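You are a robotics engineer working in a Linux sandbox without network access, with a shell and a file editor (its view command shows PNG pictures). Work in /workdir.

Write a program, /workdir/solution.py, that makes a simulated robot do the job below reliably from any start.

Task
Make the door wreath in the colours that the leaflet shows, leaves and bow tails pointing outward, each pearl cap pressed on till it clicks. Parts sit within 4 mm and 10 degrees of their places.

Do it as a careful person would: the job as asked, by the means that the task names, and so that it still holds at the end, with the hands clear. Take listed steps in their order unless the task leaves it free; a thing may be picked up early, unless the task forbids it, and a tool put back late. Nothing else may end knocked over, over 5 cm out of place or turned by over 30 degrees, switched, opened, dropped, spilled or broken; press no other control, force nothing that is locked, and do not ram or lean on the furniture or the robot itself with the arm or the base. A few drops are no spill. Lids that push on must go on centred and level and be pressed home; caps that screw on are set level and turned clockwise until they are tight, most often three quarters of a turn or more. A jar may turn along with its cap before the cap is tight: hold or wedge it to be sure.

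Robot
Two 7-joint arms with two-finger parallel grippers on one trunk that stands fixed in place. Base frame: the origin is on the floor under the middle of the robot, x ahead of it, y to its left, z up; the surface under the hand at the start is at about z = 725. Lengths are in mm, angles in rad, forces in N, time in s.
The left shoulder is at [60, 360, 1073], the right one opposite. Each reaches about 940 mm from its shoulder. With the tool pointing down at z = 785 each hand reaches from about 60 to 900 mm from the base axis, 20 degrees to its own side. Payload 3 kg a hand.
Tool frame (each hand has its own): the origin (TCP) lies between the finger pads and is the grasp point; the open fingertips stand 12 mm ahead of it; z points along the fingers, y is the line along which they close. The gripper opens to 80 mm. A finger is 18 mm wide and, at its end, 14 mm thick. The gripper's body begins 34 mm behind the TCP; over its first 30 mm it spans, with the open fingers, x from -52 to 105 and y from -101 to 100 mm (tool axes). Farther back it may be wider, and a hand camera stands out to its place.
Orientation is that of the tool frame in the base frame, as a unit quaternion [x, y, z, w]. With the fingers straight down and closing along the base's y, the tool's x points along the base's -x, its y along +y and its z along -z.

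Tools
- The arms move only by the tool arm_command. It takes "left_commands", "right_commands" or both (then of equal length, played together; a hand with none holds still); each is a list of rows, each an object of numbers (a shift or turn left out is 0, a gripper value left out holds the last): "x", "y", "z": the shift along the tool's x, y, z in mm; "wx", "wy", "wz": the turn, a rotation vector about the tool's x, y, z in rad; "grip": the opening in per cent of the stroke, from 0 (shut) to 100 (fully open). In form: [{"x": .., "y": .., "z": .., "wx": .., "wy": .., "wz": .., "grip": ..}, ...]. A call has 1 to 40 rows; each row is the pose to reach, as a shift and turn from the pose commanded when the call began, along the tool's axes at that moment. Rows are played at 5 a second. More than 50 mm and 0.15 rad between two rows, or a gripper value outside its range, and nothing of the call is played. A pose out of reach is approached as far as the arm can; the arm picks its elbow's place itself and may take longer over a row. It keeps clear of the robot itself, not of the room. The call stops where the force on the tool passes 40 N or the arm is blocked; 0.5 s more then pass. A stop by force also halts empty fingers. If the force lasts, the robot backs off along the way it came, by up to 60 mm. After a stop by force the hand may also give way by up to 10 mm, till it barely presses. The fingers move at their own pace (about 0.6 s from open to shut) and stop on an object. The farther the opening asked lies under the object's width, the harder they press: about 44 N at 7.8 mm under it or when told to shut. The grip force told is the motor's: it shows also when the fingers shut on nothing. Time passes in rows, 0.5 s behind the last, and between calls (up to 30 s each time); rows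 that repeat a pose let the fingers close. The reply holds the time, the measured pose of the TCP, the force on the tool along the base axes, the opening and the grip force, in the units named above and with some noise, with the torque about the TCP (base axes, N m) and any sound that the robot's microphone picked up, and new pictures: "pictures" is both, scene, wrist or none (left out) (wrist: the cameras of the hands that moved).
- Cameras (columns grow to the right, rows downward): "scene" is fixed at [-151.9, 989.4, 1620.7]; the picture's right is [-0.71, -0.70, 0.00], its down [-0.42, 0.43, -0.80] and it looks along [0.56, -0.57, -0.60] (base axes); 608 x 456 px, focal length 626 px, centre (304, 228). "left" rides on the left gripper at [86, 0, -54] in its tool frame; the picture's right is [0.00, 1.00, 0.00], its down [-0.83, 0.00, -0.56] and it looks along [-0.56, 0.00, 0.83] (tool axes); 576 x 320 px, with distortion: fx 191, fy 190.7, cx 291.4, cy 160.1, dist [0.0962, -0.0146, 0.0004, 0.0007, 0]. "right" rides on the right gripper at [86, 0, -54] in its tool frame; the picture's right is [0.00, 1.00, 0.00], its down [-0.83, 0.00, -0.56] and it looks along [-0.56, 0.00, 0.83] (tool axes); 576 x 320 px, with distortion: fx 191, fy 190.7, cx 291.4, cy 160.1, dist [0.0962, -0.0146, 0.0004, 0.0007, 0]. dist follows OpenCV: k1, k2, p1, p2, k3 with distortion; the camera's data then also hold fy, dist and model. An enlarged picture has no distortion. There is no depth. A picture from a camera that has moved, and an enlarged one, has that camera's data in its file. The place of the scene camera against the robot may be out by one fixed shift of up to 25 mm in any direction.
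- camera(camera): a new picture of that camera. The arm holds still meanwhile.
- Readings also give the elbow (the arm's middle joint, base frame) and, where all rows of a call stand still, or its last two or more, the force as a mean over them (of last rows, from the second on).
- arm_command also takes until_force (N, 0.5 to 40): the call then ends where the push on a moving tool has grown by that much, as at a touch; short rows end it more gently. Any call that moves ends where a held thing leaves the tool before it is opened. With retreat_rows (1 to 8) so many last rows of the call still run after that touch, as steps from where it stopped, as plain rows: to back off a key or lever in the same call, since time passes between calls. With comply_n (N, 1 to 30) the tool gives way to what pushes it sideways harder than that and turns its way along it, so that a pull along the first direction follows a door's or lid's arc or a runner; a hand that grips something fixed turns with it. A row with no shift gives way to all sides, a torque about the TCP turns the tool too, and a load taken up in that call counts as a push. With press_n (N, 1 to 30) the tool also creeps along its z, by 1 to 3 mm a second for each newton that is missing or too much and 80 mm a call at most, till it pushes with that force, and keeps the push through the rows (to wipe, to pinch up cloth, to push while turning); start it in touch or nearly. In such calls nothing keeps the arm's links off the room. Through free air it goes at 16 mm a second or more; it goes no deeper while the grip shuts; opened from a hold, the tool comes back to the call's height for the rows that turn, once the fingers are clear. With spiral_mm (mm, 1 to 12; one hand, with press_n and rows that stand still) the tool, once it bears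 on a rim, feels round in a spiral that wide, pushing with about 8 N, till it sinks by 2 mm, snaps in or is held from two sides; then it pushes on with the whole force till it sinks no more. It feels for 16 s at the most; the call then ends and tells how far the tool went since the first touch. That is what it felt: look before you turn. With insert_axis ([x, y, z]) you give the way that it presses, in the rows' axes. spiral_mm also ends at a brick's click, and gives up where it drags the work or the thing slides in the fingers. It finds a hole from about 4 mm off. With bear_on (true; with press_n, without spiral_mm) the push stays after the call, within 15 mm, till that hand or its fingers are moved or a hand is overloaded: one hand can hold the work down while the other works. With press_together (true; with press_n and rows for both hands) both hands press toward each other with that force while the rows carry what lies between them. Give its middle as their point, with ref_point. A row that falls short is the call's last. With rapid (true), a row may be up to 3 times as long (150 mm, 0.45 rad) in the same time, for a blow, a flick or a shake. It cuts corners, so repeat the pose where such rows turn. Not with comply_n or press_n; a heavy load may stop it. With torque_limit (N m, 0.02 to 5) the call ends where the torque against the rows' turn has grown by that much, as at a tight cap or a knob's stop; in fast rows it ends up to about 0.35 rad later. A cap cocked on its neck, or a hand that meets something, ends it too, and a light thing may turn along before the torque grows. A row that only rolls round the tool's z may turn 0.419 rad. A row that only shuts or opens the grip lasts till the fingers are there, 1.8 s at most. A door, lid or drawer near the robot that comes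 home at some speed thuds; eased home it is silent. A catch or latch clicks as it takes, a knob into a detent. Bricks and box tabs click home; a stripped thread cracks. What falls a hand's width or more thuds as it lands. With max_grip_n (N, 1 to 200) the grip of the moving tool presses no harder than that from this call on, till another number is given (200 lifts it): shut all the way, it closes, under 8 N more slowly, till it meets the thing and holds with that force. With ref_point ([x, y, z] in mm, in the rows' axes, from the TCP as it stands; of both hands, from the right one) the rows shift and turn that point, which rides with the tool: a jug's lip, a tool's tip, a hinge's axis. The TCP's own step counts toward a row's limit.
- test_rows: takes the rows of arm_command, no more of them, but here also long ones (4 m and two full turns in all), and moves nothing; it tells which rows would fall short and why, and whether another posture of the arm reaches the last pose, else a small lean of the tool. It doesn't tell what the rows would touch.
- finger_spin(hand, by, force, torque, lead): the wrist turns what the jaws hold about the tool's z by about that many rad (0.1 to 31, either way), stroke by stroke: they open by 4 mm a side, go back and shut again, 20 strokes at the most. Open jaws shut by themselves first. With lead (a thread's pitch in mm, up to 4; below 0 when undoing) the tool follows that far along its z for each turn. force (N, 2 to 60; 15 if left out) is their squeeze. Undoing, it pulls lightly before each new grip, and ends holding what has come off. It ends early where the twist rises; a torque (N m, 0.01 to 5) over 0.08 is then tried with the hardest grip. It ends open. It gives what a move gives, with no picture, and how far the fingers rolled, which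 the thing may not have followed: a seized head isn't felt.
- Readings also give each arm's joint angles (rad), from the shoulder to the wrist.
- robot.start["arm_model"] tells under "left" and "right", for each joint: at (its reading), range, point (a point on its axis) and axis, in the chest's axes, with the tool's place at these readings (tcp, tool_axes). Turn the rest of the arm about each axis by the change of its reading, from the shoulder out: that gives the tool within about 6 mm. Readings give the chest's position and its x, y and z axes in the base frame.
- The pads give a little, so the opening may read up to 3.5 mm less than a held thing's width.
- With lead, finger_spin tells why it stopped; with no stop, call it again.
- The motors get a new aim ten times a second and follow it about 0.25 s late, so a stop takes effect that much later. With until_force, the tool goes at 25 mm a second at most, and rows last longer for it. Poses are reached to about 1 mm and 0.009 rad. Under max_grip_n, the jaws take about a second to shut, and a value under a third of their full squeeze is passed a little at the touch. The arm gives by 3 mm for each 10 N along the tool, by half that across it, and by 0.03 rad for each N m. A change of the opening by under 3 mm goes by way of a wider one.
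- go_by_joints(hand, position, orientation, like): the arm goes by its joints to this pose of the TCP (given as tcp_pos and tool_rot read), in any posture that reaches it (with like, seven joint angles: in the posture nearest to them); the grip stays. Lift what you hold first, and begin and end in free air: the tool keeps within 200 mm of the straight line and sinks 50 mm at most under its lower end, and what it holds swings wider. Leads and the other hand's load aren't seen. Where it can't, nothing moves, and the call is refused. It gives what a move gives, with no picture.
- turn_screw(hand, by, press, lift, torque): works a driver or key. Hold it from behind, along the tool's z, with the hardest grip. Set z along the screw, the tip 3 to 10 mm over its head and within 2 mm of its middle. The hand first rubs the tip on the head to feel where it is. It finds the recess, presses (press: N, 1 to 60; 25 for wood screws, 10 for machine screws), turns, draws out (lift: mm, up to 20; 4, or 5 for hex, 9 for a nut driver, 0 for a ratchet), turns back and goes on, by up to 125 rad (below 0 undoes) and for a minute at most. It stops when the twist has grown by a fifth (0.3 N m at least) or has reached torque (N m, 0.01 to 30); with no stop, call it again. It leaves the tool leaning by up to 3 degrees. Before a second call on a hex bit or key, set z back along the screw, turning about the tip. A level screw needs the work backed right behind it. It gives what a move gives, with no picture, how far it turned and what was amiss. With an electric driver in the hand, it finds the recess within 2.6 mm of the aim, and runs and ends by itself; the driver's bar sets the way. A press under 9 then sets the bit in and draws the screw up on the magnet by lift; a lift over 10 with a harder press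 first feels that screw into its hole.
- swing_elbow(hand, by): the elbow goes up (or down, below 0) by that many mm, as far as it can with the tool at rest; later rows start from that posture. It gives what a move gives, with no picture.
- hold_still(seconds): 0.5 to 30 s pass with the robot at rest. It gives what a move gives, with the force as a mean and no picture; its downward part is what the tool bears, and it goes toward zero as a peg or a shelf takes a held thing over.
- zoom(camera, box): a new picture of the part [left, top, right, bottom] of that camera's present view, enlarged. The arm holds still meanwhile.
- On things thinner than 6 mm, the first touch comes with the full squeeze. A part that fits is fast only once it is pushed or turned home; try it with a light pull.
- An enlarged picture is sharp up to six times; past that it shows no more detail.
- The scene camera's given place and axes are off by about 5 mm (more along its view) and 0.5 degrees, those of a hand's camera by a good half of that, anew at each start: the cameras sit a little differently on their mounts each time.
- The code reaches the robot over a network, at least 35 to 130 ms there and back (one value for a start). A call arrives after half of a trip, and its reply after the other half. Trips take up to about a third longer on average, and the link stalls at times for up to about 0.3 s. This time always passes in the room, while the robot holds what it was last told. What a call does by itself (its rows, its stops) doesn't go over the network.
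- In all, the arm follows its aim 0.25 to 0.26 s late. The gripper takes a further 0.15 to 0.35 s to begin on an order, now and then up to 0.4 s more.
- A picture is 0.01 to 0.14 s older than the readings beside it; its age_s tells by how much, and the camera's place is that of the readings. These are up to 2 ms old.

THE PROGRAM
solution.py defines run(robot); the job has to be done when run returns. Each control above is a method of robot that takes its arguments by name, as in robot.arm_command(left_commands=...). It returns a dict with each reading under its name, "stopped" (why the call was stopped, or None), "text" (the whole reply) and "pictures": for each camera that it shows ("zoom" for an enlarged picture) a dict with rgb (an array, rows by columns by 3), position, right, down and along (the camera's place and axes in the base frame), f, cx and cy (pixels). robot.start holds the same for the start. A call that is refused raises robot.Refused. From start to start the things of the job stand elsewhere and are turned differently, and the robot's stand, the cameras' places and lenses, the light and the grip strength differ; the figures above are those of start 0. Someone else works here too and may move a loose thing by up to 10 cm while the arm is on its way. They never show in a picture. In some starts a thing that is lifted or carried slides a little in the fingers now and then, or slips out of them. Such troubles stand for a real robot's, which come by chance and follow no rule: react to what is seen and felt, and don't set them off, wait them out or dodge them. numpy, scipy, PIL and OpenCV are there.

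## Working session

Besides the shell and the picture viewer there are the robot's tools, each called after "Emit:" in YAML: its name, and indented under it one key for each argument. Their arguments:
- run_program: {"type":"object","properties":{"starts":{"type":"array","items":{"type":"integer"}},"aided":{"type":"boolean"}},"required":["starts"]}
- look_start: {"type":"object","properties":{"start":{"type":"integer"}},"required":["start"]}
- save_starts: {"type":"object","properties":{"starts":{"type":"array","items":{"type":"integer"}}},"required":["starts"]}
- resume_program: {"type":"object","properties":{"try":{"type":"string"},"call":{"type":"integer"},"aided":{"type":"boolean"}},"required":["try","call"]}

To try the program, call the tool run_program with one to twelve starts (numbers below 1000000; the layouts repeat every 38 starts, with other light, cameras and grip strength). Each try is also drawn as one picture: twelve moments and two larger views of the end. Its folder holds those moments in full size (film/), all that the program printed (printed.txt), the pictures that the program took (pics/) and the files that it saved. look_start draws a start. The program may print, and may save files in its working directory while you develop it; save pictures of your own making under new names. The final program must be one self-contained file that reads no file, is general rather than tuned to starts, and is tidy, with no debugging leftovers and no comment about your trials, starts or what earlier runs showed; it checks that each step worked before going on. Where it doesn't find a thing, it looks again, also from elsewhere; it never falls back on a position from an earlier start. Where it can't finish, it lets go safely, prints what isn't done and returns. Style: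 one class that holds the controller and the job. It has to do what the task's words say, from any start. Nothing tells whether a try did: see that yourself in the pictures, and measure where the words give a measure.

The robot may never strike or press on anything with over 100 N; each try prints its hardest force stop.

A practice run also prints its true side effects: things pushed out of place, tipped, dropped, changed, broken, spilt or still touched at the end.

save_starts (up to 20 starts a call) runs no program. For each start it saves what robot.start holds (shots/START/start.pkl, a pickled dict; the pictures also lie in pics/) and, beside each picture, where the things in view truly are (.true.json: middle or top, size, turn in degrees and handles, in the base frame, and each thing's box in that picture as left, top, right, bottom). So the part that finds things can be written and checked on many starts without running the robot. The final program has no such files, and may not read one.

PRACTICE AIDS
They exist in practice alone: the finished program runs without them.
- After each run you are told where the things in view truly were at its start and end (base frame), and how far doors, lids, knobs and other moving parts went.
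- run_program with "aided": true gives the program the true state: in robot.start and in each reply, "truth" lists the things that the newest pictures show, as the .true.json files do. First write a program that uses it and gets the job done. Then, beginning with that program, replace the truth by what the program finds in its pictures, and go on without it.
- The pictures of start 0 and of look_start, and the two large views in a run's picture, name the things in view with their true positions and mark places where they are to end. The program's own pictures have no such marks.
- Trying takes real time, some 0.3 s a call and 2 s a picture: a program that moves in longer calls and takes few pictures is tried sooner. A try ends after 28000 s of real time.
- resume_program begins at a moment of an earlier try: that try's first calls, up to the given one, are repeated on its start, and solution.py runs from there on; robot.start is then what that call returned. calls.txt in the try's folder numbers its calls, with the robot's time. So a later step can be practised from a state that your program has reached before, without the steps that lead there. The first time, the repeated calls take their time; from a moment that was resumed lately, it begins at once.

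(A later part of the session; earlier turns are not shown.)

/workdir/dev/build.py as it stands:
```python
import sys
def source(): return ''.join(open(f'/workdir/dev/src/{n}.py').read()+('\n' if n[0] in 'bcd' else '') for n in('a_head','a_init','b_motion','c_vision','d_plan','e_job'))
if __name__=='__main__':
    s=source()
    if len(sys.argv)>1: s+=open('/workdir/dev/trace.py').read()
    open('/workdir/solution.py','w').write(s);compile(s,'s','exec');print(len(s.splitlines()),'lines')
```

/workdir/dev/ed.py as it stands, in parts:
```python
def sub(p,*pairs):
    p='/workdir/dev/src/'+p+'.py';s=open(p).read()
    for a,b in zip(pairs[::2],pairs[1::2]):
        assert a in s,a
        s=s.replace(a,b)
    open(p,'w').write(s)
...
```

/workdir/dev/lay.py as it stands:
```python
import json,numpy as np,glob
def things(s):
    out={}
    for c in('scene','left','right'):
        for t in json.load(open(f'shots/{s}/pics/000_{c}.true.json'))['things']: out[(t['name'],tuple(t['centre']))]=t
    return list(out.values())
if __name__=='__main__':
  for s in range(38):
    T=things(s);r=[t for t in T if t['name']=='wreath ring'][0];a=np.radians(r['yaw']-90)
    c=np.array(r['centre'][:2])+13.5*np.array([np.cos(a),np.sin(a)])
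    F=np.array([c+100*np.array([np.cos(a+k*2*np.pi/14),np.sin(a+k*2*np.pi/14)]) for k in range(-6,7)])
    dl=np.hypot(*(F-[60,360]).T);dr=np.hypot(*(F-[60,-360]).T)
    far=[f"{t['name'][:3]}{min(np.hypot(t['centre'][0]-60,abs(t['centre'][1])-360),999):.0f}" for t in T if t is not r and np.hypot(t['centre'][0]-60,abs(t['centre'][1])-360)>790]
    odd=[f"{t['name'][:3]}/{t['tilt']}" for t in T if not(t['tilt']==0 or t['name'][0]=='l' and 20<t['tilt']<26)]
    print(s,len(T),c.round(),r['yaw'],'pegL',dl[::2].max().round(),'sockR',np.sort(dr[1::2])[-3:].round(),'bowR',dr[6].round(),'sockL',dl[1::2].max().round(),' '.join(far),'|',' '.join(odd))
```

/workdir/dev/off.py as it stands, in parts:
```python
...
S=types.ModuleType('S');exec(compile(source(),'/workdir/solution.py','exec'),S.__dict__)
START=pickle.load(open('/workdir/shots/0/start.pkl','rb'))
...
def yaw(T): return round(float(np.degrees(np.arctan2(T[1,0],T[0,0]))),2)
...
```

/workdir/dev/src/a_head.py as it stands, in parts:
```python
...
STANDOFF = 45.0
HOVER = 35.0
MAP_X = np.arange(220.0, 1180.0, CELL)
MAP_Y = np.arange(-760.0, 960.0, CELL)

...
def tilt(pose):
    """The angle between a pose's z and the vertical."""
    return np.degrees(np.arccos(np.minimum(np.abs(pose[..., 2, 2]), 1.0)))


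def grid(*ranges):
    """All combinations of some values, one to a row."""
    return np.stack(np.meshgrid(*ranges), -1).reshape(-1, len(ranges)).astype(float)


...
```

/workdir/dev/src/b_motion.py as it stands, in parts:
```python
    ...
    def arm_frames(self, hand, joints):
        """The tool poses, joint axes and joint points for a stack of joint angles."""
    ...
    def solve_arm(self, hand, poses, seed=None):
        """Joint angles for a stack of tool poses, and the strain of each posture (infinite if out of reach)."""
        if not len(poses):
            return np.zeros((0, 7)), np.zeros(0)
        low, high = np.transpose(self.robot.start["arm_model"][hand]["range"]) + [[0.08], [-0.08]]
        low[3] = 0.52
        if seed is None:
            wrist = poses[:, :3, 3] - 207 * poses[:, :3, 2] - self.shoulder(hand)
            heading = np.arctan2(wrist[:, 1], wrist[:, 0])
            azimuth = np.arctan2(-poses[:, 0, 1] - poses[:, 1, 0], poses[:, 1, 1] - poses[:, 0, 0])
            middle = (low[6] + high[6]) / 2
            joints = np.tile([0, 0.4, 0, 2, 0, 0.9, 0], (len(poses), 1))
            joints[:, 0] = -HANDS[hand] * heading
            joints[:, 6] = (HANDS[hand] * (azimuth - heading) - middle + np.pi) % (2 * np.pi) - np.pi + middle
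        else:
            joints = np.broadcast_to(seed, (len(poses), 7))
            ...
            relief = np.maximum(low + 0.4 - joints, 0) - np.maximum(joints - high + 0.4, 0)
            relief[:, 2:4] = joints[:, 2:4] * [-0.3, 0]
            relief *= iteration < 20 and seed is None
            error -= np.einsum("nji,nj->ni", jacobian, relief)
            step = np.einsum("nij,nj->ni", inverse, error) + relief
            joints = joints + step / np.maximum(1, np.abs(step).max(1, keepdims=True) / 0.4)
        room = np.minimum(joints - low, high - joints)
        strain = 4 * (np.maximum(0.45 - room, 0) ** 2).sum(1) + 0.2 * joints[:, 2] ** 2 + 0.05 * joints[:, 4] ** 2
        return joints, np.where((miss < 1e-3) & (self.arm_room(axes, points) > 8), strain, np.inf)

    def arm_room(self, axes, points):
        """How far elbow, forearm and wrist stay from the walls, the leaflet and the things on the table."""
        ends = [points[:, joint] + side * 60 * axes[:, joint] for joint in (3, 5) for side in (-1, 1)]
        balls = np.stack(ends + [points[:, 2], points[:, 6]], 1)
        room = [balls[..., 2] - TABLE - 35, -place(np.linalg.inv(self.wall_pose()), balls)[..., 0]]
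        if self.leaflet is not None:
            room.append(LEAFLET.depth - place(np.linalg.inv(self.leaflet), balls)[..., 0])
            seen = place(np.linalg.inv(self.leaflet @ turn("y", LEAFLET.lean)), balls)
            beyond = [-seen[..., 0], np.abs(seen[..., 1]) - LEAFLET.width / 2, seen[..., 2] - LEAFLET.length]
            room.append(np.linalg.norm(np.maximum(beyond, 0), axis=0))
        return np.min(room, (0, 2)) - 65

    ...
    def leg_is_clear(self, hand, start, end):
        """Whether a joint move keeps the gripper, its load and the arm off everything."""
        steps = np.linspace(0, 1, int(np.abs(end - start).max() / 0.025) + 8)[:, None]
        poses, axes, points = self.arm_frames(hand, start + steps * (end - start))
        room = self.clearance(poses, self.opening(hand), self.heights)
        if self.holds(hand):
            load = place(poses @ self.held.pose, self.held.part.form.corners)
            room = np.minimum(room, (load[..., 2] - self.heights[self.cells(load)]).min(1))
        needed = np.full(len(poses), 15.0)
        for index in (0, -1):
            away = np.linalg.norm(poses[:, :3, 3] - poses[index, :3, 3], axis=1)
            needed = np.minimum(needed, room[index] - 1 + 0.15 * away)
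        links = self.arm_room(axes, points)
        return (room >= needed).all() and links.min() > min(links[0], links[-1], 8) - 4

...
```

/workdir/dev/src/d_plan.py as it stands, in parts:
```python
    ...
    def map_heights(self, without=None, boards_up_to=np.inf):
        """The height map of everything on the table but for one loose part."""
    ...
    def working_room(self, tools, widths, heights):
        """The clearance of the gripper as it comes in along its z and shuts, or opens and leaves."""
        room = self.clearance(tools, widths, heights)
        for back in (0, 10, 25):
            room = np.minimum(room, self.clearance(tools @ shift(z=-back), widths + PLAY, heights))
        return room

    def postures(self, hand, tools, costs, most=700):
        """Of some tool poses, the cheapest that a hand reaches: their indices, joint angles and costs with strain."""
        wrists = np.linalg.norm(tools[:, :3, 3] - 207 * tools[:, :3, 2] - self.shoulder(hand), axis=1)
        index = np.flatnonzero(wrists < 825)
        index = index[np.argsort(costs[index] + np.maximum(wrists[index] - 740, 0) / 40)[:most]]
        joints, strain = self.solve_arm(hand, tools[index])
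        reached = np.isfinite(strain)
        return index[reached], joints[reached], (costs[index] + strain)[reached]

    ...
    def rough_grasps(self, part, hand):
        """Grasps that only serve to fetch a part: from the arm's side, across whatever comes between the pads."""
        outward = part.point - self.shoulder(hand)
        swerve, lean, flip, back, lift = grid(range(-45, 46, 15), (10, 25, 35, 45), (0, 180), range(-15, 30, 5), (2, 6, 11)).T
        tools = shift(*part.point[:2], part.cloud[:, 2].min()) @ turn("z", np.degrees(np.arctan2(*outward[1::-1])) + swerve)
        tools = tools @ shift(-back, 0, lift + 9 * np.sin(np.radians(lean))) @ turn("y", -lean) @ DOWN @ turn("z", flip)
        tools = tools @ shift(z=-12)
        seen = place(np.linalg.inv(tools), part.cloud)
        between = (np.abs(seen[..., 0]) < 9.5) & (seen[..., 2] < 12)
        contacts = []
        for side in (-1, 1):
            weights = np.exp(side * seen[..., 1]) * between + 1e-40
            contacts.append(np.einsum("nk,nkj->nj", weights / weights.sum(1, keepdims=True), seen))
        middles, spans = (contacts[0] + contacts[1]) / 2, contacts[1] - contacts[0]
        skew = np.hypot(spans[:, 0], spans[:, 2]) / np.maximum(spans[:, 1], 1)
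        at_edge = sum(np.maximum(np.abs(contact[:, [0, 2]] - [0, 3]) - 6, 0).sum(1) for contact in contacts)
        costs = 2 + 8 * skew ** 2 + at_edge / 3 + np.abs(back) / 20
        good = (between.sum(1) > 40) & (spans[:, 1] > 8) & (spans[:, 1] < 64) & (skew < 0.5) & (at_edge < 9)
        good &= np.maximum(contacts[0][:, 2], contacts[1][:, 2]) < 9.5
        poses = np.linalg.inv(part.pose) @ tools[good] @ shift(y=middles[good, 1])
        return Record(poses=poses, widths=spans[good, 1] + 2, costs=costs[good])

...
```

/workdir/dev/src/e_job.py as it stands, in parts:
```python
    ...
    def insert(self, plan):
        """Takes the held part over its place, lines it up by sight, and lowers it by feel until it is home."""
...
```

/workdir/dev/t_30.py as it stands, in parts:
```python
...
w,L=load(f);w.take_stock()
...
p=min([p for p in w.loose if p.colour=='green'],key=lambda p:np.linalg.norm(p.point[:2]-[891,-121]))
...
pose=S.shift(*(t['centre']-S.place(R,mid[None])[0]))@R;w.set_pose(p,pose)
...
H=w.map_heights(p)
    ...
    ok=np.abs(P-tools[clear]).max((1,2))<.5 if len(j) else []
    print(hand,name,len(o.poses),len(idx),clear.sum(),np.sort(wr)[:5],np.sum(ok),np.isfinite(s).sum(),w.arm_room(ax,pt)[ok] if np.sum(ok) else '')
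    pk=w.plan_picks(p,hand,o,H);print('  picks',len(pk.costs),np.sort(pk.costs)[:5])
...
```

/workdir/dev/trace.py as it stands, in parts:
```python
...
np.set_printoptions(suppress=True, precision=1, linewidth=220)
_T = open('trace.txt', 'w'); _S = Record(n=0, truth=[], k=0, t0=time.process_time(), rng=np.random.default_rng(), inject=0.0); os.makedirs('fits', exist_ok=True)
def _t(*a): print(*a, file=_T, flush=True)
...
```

```bash
cd /workdir; cat >> dev/t_30.py <<'E'
hand='right';o=w.rough_grasps(p,hand);tools=p.pose@o.poses
room=w.working_room(tools,o.widths,w.map_heights(p,p.cloud[:,2].min()))
roomflat=w.working_room(tools,o.widths,np.full(H.shape,725.))
j,s=w.solve_arm(hand,tools);P,axes,points=w.arm_frames(hand,j);ok=np.abs(P-tools).max((1,2))<.5
ends = [points[:, joint] + side * 60 * axes[:, joint] for joint in (3, 5) for side in (-1, 1)]
balls = np.stack(ends + [points[:, 2], points[:, 6]], 1)
for i in np.flatnonzero(ok)[:60]:
    print(i,'tilt %.0f yaw %.0f room %.1f flat %.1f arm %.1f'%(S.tilt(tools[i]),yaw(tools[i]),room[i],roomflat[i],w.arm_room(axes,points)[i]),'cost %.1f'%o.costs[i],balls[i,2:4].round().tolist(), tools[i,:3,3].round())
E
python dev/t_30.py | tail -62
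```

```text
right rough 248 248 9 [764.52 765.54 766.9  768.38 770.03] 3 0 [ 7.75  7.78 -1.16]
  picks 0 []
68 tilt 25 yaw -149 room -19.0 flat 10.2 arm 16.2 cost 3.1 [[744.0, -229.0, 894.0], [721.0, -113.0, 913.0]] [ 888. -116.  751.]
69 tilt 25 yaw -149 room -16.8 flat 10.2 arm 16.2 cost 3.7 [[739.0, -231.0, 894.0], [718.0, -115.0, 914.0]] [ 884. -120.  751.]
74 tilt 25 yaw 31 room -19.0 flat 10.2 arm 16.2 cost 3.1 [[749.0, -235.0, 895.0], [718.0, -120.0, 910.0]] [ 888. -116.  751.]
75 tilt 25 yaw 31 room -12.7 flat 10.2 arm 16.2 cost 3.7 [[748.0, -241.0, 895.0], [714.0, -127.0, 909.0]] [ 884. -120.  751.]
120 tilt 35 yaw 166 room -138.9 flat -3.1 arm -1.2 cost 2.9 [[749.0, -194.0, 912.0], [686.0, -109.0, 855.0]] [ 889. -119.  742.]
121 tilt 35 yaw -14 room -138.9 flat 1.2 arm -1.2 cost 2.9 [[749.0, -194.0, 912.0], [686.0, -109.0, 855.0]] [ 889. -119.  742.]
122 tilt 35 yaw -179 room -87.0 flat -3.1 arm -1.2 cost 3.4 [[736.0, -221.0, 890.0], [678.0, -124.0, 850.0]] [ 884. -119.  742.]
123 tilt 35 yaw 1 room -87.0 flat 1.2 arm -1.2 cost 3.4 [[736.0, -221.0, 890.0], [678.0, -124.0, 850.0]] [ 884. -119.  742.]
124 tilt 35 yaw -164 room -80.4 flat -3.1 arm -1.2 cost 3.7 [[732.0, -231.0, 861.0], [700.0, -116.0, 861.0]] [ 899. -122.  742.]
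125 tilt 35 yaw -164 room -57.0 flat 5.9 arm 7.8 cost 2.7 [[726.0, -225.0, 871.0], [691.0, -110.0, 869.0]] [ 892. -113.  751.]
126 tilt 35 yaw -164 room -43.5 flat 5.9 arm 7.8 cost 2.6 [[717.0, -228.0, 871.0], [682.0, -113.0, 869.0]] [ 882. -116.  751.]
127 tilt 35 yaw 16 room -80.4 flat 1.2 arm -1.2 cost 3.7 [[732.0, -231.0, 861.0], [700.0, -116.0, 861.0]] [ 899. -122.  742.]
128 tilt 35 yaw 16 room -57.0 flat 10.2 arm 7.8 cost 2.7 [[726.0, -225.0, 871.0], [691.0, -110.0, 869.0]] [ 892. -113.  751.]
129 tilt 35 yaw 16 room -43.5 flat 10.2 arm 7.8 cost 2.6 [[717.0, -228.0, 871.0], [682.0, -113.0, 869.0]] [ 882. -116.  751.]
130 tilt 35 yaw -149 room -43.1 flat -3.1 arm -1.2 cost 4.1 [[726.0, -230.0, 850.0], [715.0, -116.0, 885.0]] [ 898. -118.  742.]
131 tilt 35 yaw -149 room -39.1 flat 0.9 arm 2.8 cost 4.3 [[725.0, -229.0, 854.0], [715.0, -115.0, 890.0]] [ 898. -117.  746.]
132 tilt 35 yaw -149 room -43.1 flat -3.1 arm -1.2 cost 4.4 [[721.0, -232.0, 850.0], [714.0, -118.0, 887.0]] [ 895. -123.  742.]
133 tilt 35 yaw -149 room -43.1 flat -3.1 arm -1.2 cost 5.2 [[716.0, -234.0, 850.0], [712.0, -120.0, 889.0]] [ 892. -127.  742.]
134 tilt 35 yaw -149 room -34.1 flat 5.9 arm 7.8 cost 2.4 [[711.0, -225.0, 859.0], [705.0, -112.0, 897.0]] [ 886. -117.  751.]
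135 tilt 35 yaw 31 room -38.7 flat 1.2 arm -1.2 cost 4.1 [[739.0, -247.0, 853.0], [708.0, -133.0, 875.0]] [ 898. -118.  742.]
136 tilt 35 yaw 31 room -31.0 flat 5.2 arm 2.8 cost 4.3 [[740.0, -247.0, 857.0], [707.0, -134.0, 878.0]] [ 898. -117.  746.]
137 tilt 35 yaw 31 room -20.6 flat 1.2 arm -1.2 cost 4.4 [[738.0, -254.0, 853.0], [704.0, -141.0, 873.0]] [ 895. -123.  742.]
138 tilt 35 yaw 31 room -17.2 flat 1.2 arm -1.2 cost 5.2 [[737.0, -260.0, 854.0], [700.0, -147.0, 872.0]] [ 892. -127.  742.]
139 tilt 35 yaw 31 room -8.7 flat 10.2 arm 7.8 cost 2.4 [[735.0, -254.0, 863.0], [694.0, -142.0, 879.0]] [ 886. -117.  751.]
142 tilt 35 yaw -134 room -1215.3 flat 5.9 arm 7.8 cost 3.4 [[729.0, -234.0, 863.0], [732.0, -127.0, 918.0]] [ 894. -113.  751.]
143 tilt 35 yaw -134 room -1224.3 flat -3.1 arm -1.2 cost 5.0 [[732.0, -244.0, 853.0], [732.0, -137.0, 907.0]] [ 895. -121.  742.]
144 tilt 35 yaw -134 room -1220.3 flat 0.9 arm 2.8 cost 5.1 [[730.0, -241.0, 858.0], [733.0, -134.0, 913.0]] [ 895. -121.  746.]
145 tilt 35 yaw -134 room -3.1 flat -3.1 arm -1.2 cost 2.6 [[726.0, -242.0, 855.0], [733.0, -137.0, 911.0]] [ 893. -126.  742.]
146 tilt 35 yaw -134 room 5.9 flat 5.9 arm 7.8 cost 2.5 [[719.0, -234.0, 864.0], [730.0, -130.0, 922.0]] [ 887. -120.  751.]
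147 tilt 35 yaw -134 room -3.1 flat -3.1 arm -1.2 cost 2.6 [[722.0, -244.0, 855.0], [733.0, -140.0, 914.0]] [ 890. -130.  742.]
154 tilt 35 yaw 46 room 4.1 flat 10.2 arm 7.8 cost 2.5 [[752.0, -275.0, 860.0], [709.0, -168.0, 893.0]] [ 887. -120.  751.]
155 tilt 35 yaw 46 room 1.2 flat 1.2 arm -1.2 cost 2.6 [[752.0, -283.0, 850.0], [713.0, -175.0, 886.0]] [ 890. -130.  742.]
183 tilt 45 yaw 151 room -168.6 flat -20.4 arm -12.6 cost 3.3 [[745.0, -149.0, 924.0], [677.0, -98.0, 840.0]] [ 887. -121.  742.]
187 tilt 45 yaw -29 room -168.6 flat 1.1 arm -12.6 cost 3.3 [[745.0, -149.0, 924.0], [677.0, -98.0, 840.0]] [ 887. -121.  742.]
188 tilt 45 yaw 166 room -133.6 flat -11.4 arm -3.6 cost 4.7 [[753.0, -184.0, 918.0], [683.0, -128.0, 837.0]] [ 899. -115.  751.]
189 tilt 45 yaw 166 room -126.0 flat -20.4 arm -12.6 cost 2.9 [[750.0, -186.0, 917.0], [675.0, -142.0, 834.0]] [ 888. -119.  742.]
190 tilt 45 yaw 166 room -115.8 flat -11.4 arm -3.6 cost 2.6 [[750.0, -179.0, 924.0], [676.0, -133.0, 842.0]] [ 890. -112.  751.]
191 tilt 45 yaw 166 room -115.6 flat -20.4 arm -12.6 cost 3.6 [[748.0, -186.0, 920.0], [671.0, -147.0, 836.0]] [ 882. -120.  742.]
192 tilt 45 yaw -14 room -133.6 flat 10.1 arm -3.6 cost 4.7 [[753.0, -184.0, 918.0], [683.0, -128.0, 837.0]] [ 899. -115.  751.]
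193 tilt 45 yaw -14 room -126.0 flat 1.1 arm -12.6 cost 2.9 [[750.0, -186.0, 917.0], [675.0, -142.0, 834.0]] [ 888. -119.  742.]
194 tilt 45 yaw -14 room -115.8 flat 10.1 arm -3.6 cost 2.6 [[750.0, -179.0, 924.0], [676.0, -133.0, 842.0]] [ 890. -112.  751.]
195 tilt 45 yaw -14 room -115.6 flat 1.1 arm -12.6 cost 3.6 [[748.0, -186.0, 920.0], [671.0, -147.0, 836.0]] [ 882. -120.  742.]
196 tilt 45 yaw -179 room -82.9 flat -11.4 arm -3.6 cost 3.1 [[741.0, -222.0, 890.0], [674.0, -146.0, 825.0]] [ 892. -113.  751.]
197 tilt 45 yaw -179 room -74.4 flat -20.4 arm -12.6 cost 3.3 [[730.0, -227.0, 880.0], [664.0, -151.0, 816.0]] [ 882. -119.  742.]
198 tilt 45 yaw 1 room -82.9 flat 10.1 arm -3.6 cost 3.1 [[741.0, -222.0, 890.0], [674.0, -146.0, 825.0]] [ 892. -113.  751.]
199 tilt 45 yaw 1 room -74.4 flat 1.1 arm -12.6 cost 3.3 [[730.0, -227.0, 880.0], [664.0, -151.0, 816.0]] [ 882. -119.  742.]
200 tilt 45 yaw -164 room -60.4 flat -20.4 arm -12.6 cost 3.6 [[713.0, -237.0, 825.0], [681.0, -121.0, 826.0]] [ 898. -122.  742.]
201 tilt 45 yaw -164 room -60.4 flat -20.4 arm -12.6 cost 4.0 [[709.0, -240.0, 825.0], [677.0, -124.0, 827.0]] [ 894. -126.  742.]
202 tilt 45 yaw 16 room -60.0 flat 1.1 arm -12.6 cost 3.6 [[713.0, -237.0, 825.0], [681.0, -121.0, 826.0]] [ 898. -122.  742.]
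203 tilt 45 yaw 16 room -53.7 flat 1.1 arm -12.6 cost 4.0 [[709.0, -240.0, 825.0], [677.0, -124.0, 827.0]] [ 894. -126.  742.]
204 tilt 45 yaw -149 room -60.4 flat -20.4 arm -12.6 cost 4.2 [[696.0, -210.0, 815.0], [709.0, -109.0, 879.0]] [ 897. -119.  742.]
205 tilt 45 yaw -149 room -56.4 flat -16.4 arm -8.6 cost 4.3 [[695.0, -209.0, 819.0], [708.0, -108.0, 883.0]] [ 897. -118.  746.]
206 tilt 45 yaw -149 room -60.4 flat -20.4 arm -12.6 cost 4.5 [[692.0, -212.0, 816.0], [708.0, -112.0, 881.0]] [ 894. -124.  742.]
207 tilt 45 yaw -149 room -51.4 flat -11.4 arm -3.6 cost 3.3 [[684.0, -211.0, 824.0], [696.0, -109.0, 886.0]] [ 885. -119.  751.]
208 tilt 45 yaw 31 room -19.4 flat 1.1 arm -12.6 cost 4.2 [[727.0, -260.0, 816.0], [688.0, -149.0, 840.0]] [ 897. -119.  742.]
209 tilt 45 yaw 31 room -15.4 flat 5.1 arm -8.6 cost 4.3 [[728.0, -260.0, 821.0], [688.0, -149.0, 843.0]] [ 897. -118.  746.]
210 tilt 45 yaw 31 room -23.7 flat 1.1 arm -12.6 cost 4.5 [[726.0, -267.0, 817.0], [685.0, -156.0, 839.0]] [ 894. -124.  742.]
211 tilt 45 yaw 31 room -21.0 flat 10.1 arm -3.6 cost 3.3 [[723.0, -267.0, 828.0], [675.0, -158.0, 843.0]] [ 885. -119.  751.]
212 tilt 45 yaw -134 room -20.4 flat -20.4 arm -12.6 cost 5.0 [[706.0, -219.0, 829.0], [737.0, -136.0, 910.0]] [ 896. -118.  742.]
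213 tilt 45 yaw -134 room -16.4 flat -16.4 arm -8.6 cost 4.9 [[705.0, -217.0, 834.0], [737.0, -135.0, 915.0]] [ 895. -117.  746.]
```

View /workdir/shots/30/pics/000_scene.png

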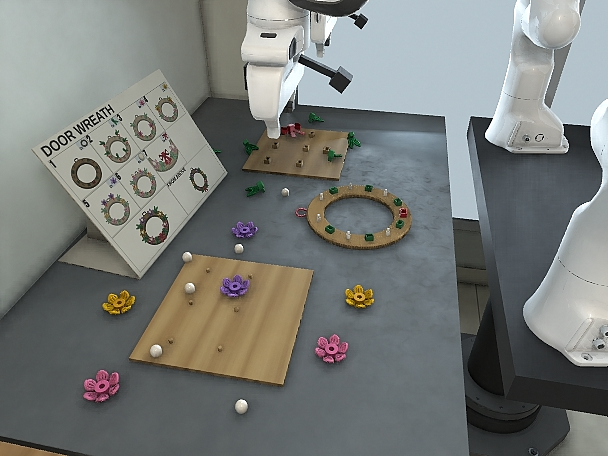

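View /workdir/dev/m1.png

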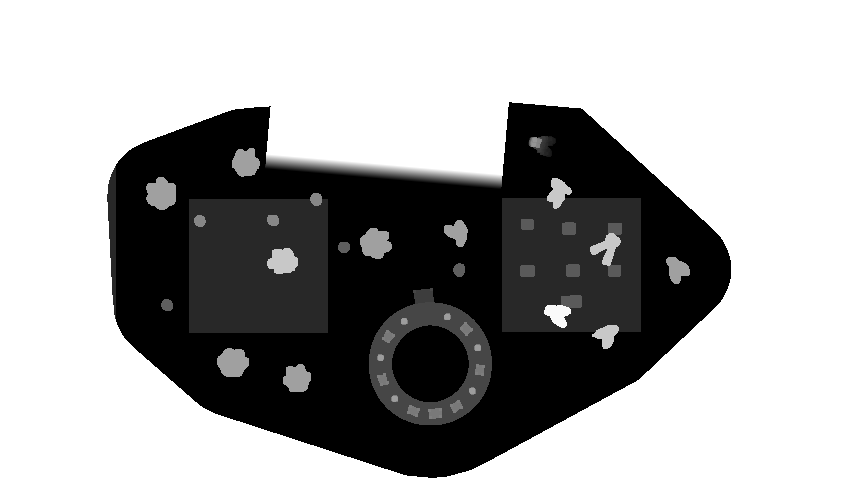

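```bash
cd /workdir; python - <<'E'
import sys;sys.path.insert(0,'dev')
from off import *
for h in S.HANDS:
    m=START['arm_model'][h]
    print(h,np.array(m['axis'])[-1],np.array(m['point'])[-3:],m['tcp'],np.array(m['tool_axes'])[2])
E
cat dev/ed.py
```

```text
left [0. 0. 1.] [[515.2 251.9 162.2]
 [515.2 251.9 162.2]
 [600.7 231.1  55.2]] [600.7, 231.1, -44.8] [-0.  0. -1.]
right [ 0.  0. -1.] [[ 414.9 -267.6  107.1]
 [ 414.9 -267.6  107.1]
 [ 500.4 -246.9    0.1]] [500.4, -246.9, -99.9] [ 0.  0. -1.]
def sub(p,*pairs):
    p='/workdir/dev/src/'+p+'.py';s=open(p).read()
    for a,b in zip(pairs[::2],pairs[1::2]):
        assert a in s,a
        s=s.replace(a,b)
    open(p,'w').write(s)
def between(p,a,b,new):
    p='/workdir/dev/src/'+p+'.py';s=open(p).read();i=s.index(a);j=s.index(b,i) if b else len(s)
    open(p,'w').write(s[:i]+new+s[j:])
```

```bash
cd /workdir; python - <<'E'
import sys;sys.path.insert(0,'dev')
from ed import *
sub('b_motion','self.arm_room(axes, points) > 8','self.arm_room(reached, axes, points) > 8',
'def arm_room(self, axes, points):','def arm_room(self, poses, axes, points):',
'ends + [points[:, 2], points[:, 6]]','ends + [points[:, 2], poses[:, :3, 3] - WRIST * poses[:, :3, 2]]',
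'links = self.arm_room(axes, points)','links = self.arm_room(poses, axes, points)',
'- 207 * poses','- WRIST * poses')
sub('d_plan','- 207 * tools','- WRIST * tools')
sub('a_head','HOVER = 35.0\n','HOVER = 35.0\nWRIST = 207.0\n')
E
sed -i 's/w.arm_room(ax,pt)/w.arm_room(P,ax,pt)/; s/w.arm_room(axes,points)/w.arm_room(P,axes,points)/' dev/t_30.py; python dev/t_30.py | head -12; sed -i 's/inject=0.0/inject=0.15/' dev/trace.py; python dev/build.py dev
```

```text
leaflet [828. 192. 725.] -5.0 wall [ 500. -510.  725.] -90.0
{'name': 'leaf sprig', 'centre': [890.0, -124.0, 733.0], 'size': [37.0, 49.0, 30.0], 'yaw': 163.0, 'tilt': 23, 'foot_top_z': [709.0, 756.0], 'box': [334, 205, 356, 224]}
[('green', array([ 794., -158.,  737.])), ('green', array([ 891., -121.,  736.]))]
left std 1166 768 0 [] 0.0 0 
  picks 0 []
left rough 146 146 0 [] 0.0 0 
  picks 0 []
right std 1166 768 0 [] 0.0 0 
  picks 0 []
right rough 248 248 9 [764.52 765.54 766.9  768.38 770.03] 3 1 [39.27 34.65 25.48]
  picks 1 [3.45]
  relay 7.323973614743426
1576 lines
```

```bash
cd /workdir; python - <<'E'
import sys;sys.path.insert(0,'dev')
from ed import *
sub('d_plan','''        swerve, lean, flip, back, lift = grid(range(-45, 46, 15), (10, 25, 35, 45), (0, 180), range(-15, 30, 5), (2, 6, 11)).T
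''','''        swerve, lean, flip, back, lift = grid(range(-60, 61, 10), (10, 22, 30, 37, 45), (0, 180),
                                              range(-15, 30, 5), (2, 6, 11)).T
''')
E
time python dev/t_30.py | head -12; python dev/build.py dev
```

```text
leaflet [828. 192. 725.] -5.0 wall [ 500. -510.  725.] -90.0
{'name': 'leaf sprig', 'centre': [890.0, -124.0, 733.0], 'size': [37.0, 49.0, 30.0], 'yaw': 163.0, 'tilt': 23, 'foot_top_z': [709.0, 756.0], 'box': [334, 205, 356, 224]}
[('green', array([ 794., -158.,  737.])), ('green', array([ 891., -121.,  736.]))]
left std 1166 768 0 [] 0.0 0 
  picks 0 []
left rough 428 428 0 [] 0.0 0 
  picks 0 []
right std 1166 768 0 [] 0.0 0 
  picks 0 []
right rough 600 600 12 [764.52 765.54 766.9  768.38 770.03] 5 3 [53.39 51.95 32.18 34.11 18.26]
  picks 3 [3.6  3.67 4.93]
  relay 7.273665738498256
1577 linesException ignored on flushing sys.stdout:
BrokenPipeError: [Errno 32] Broken pipe

real	0m10.155s
user	0m7.393s
sys	0m3.407s
```

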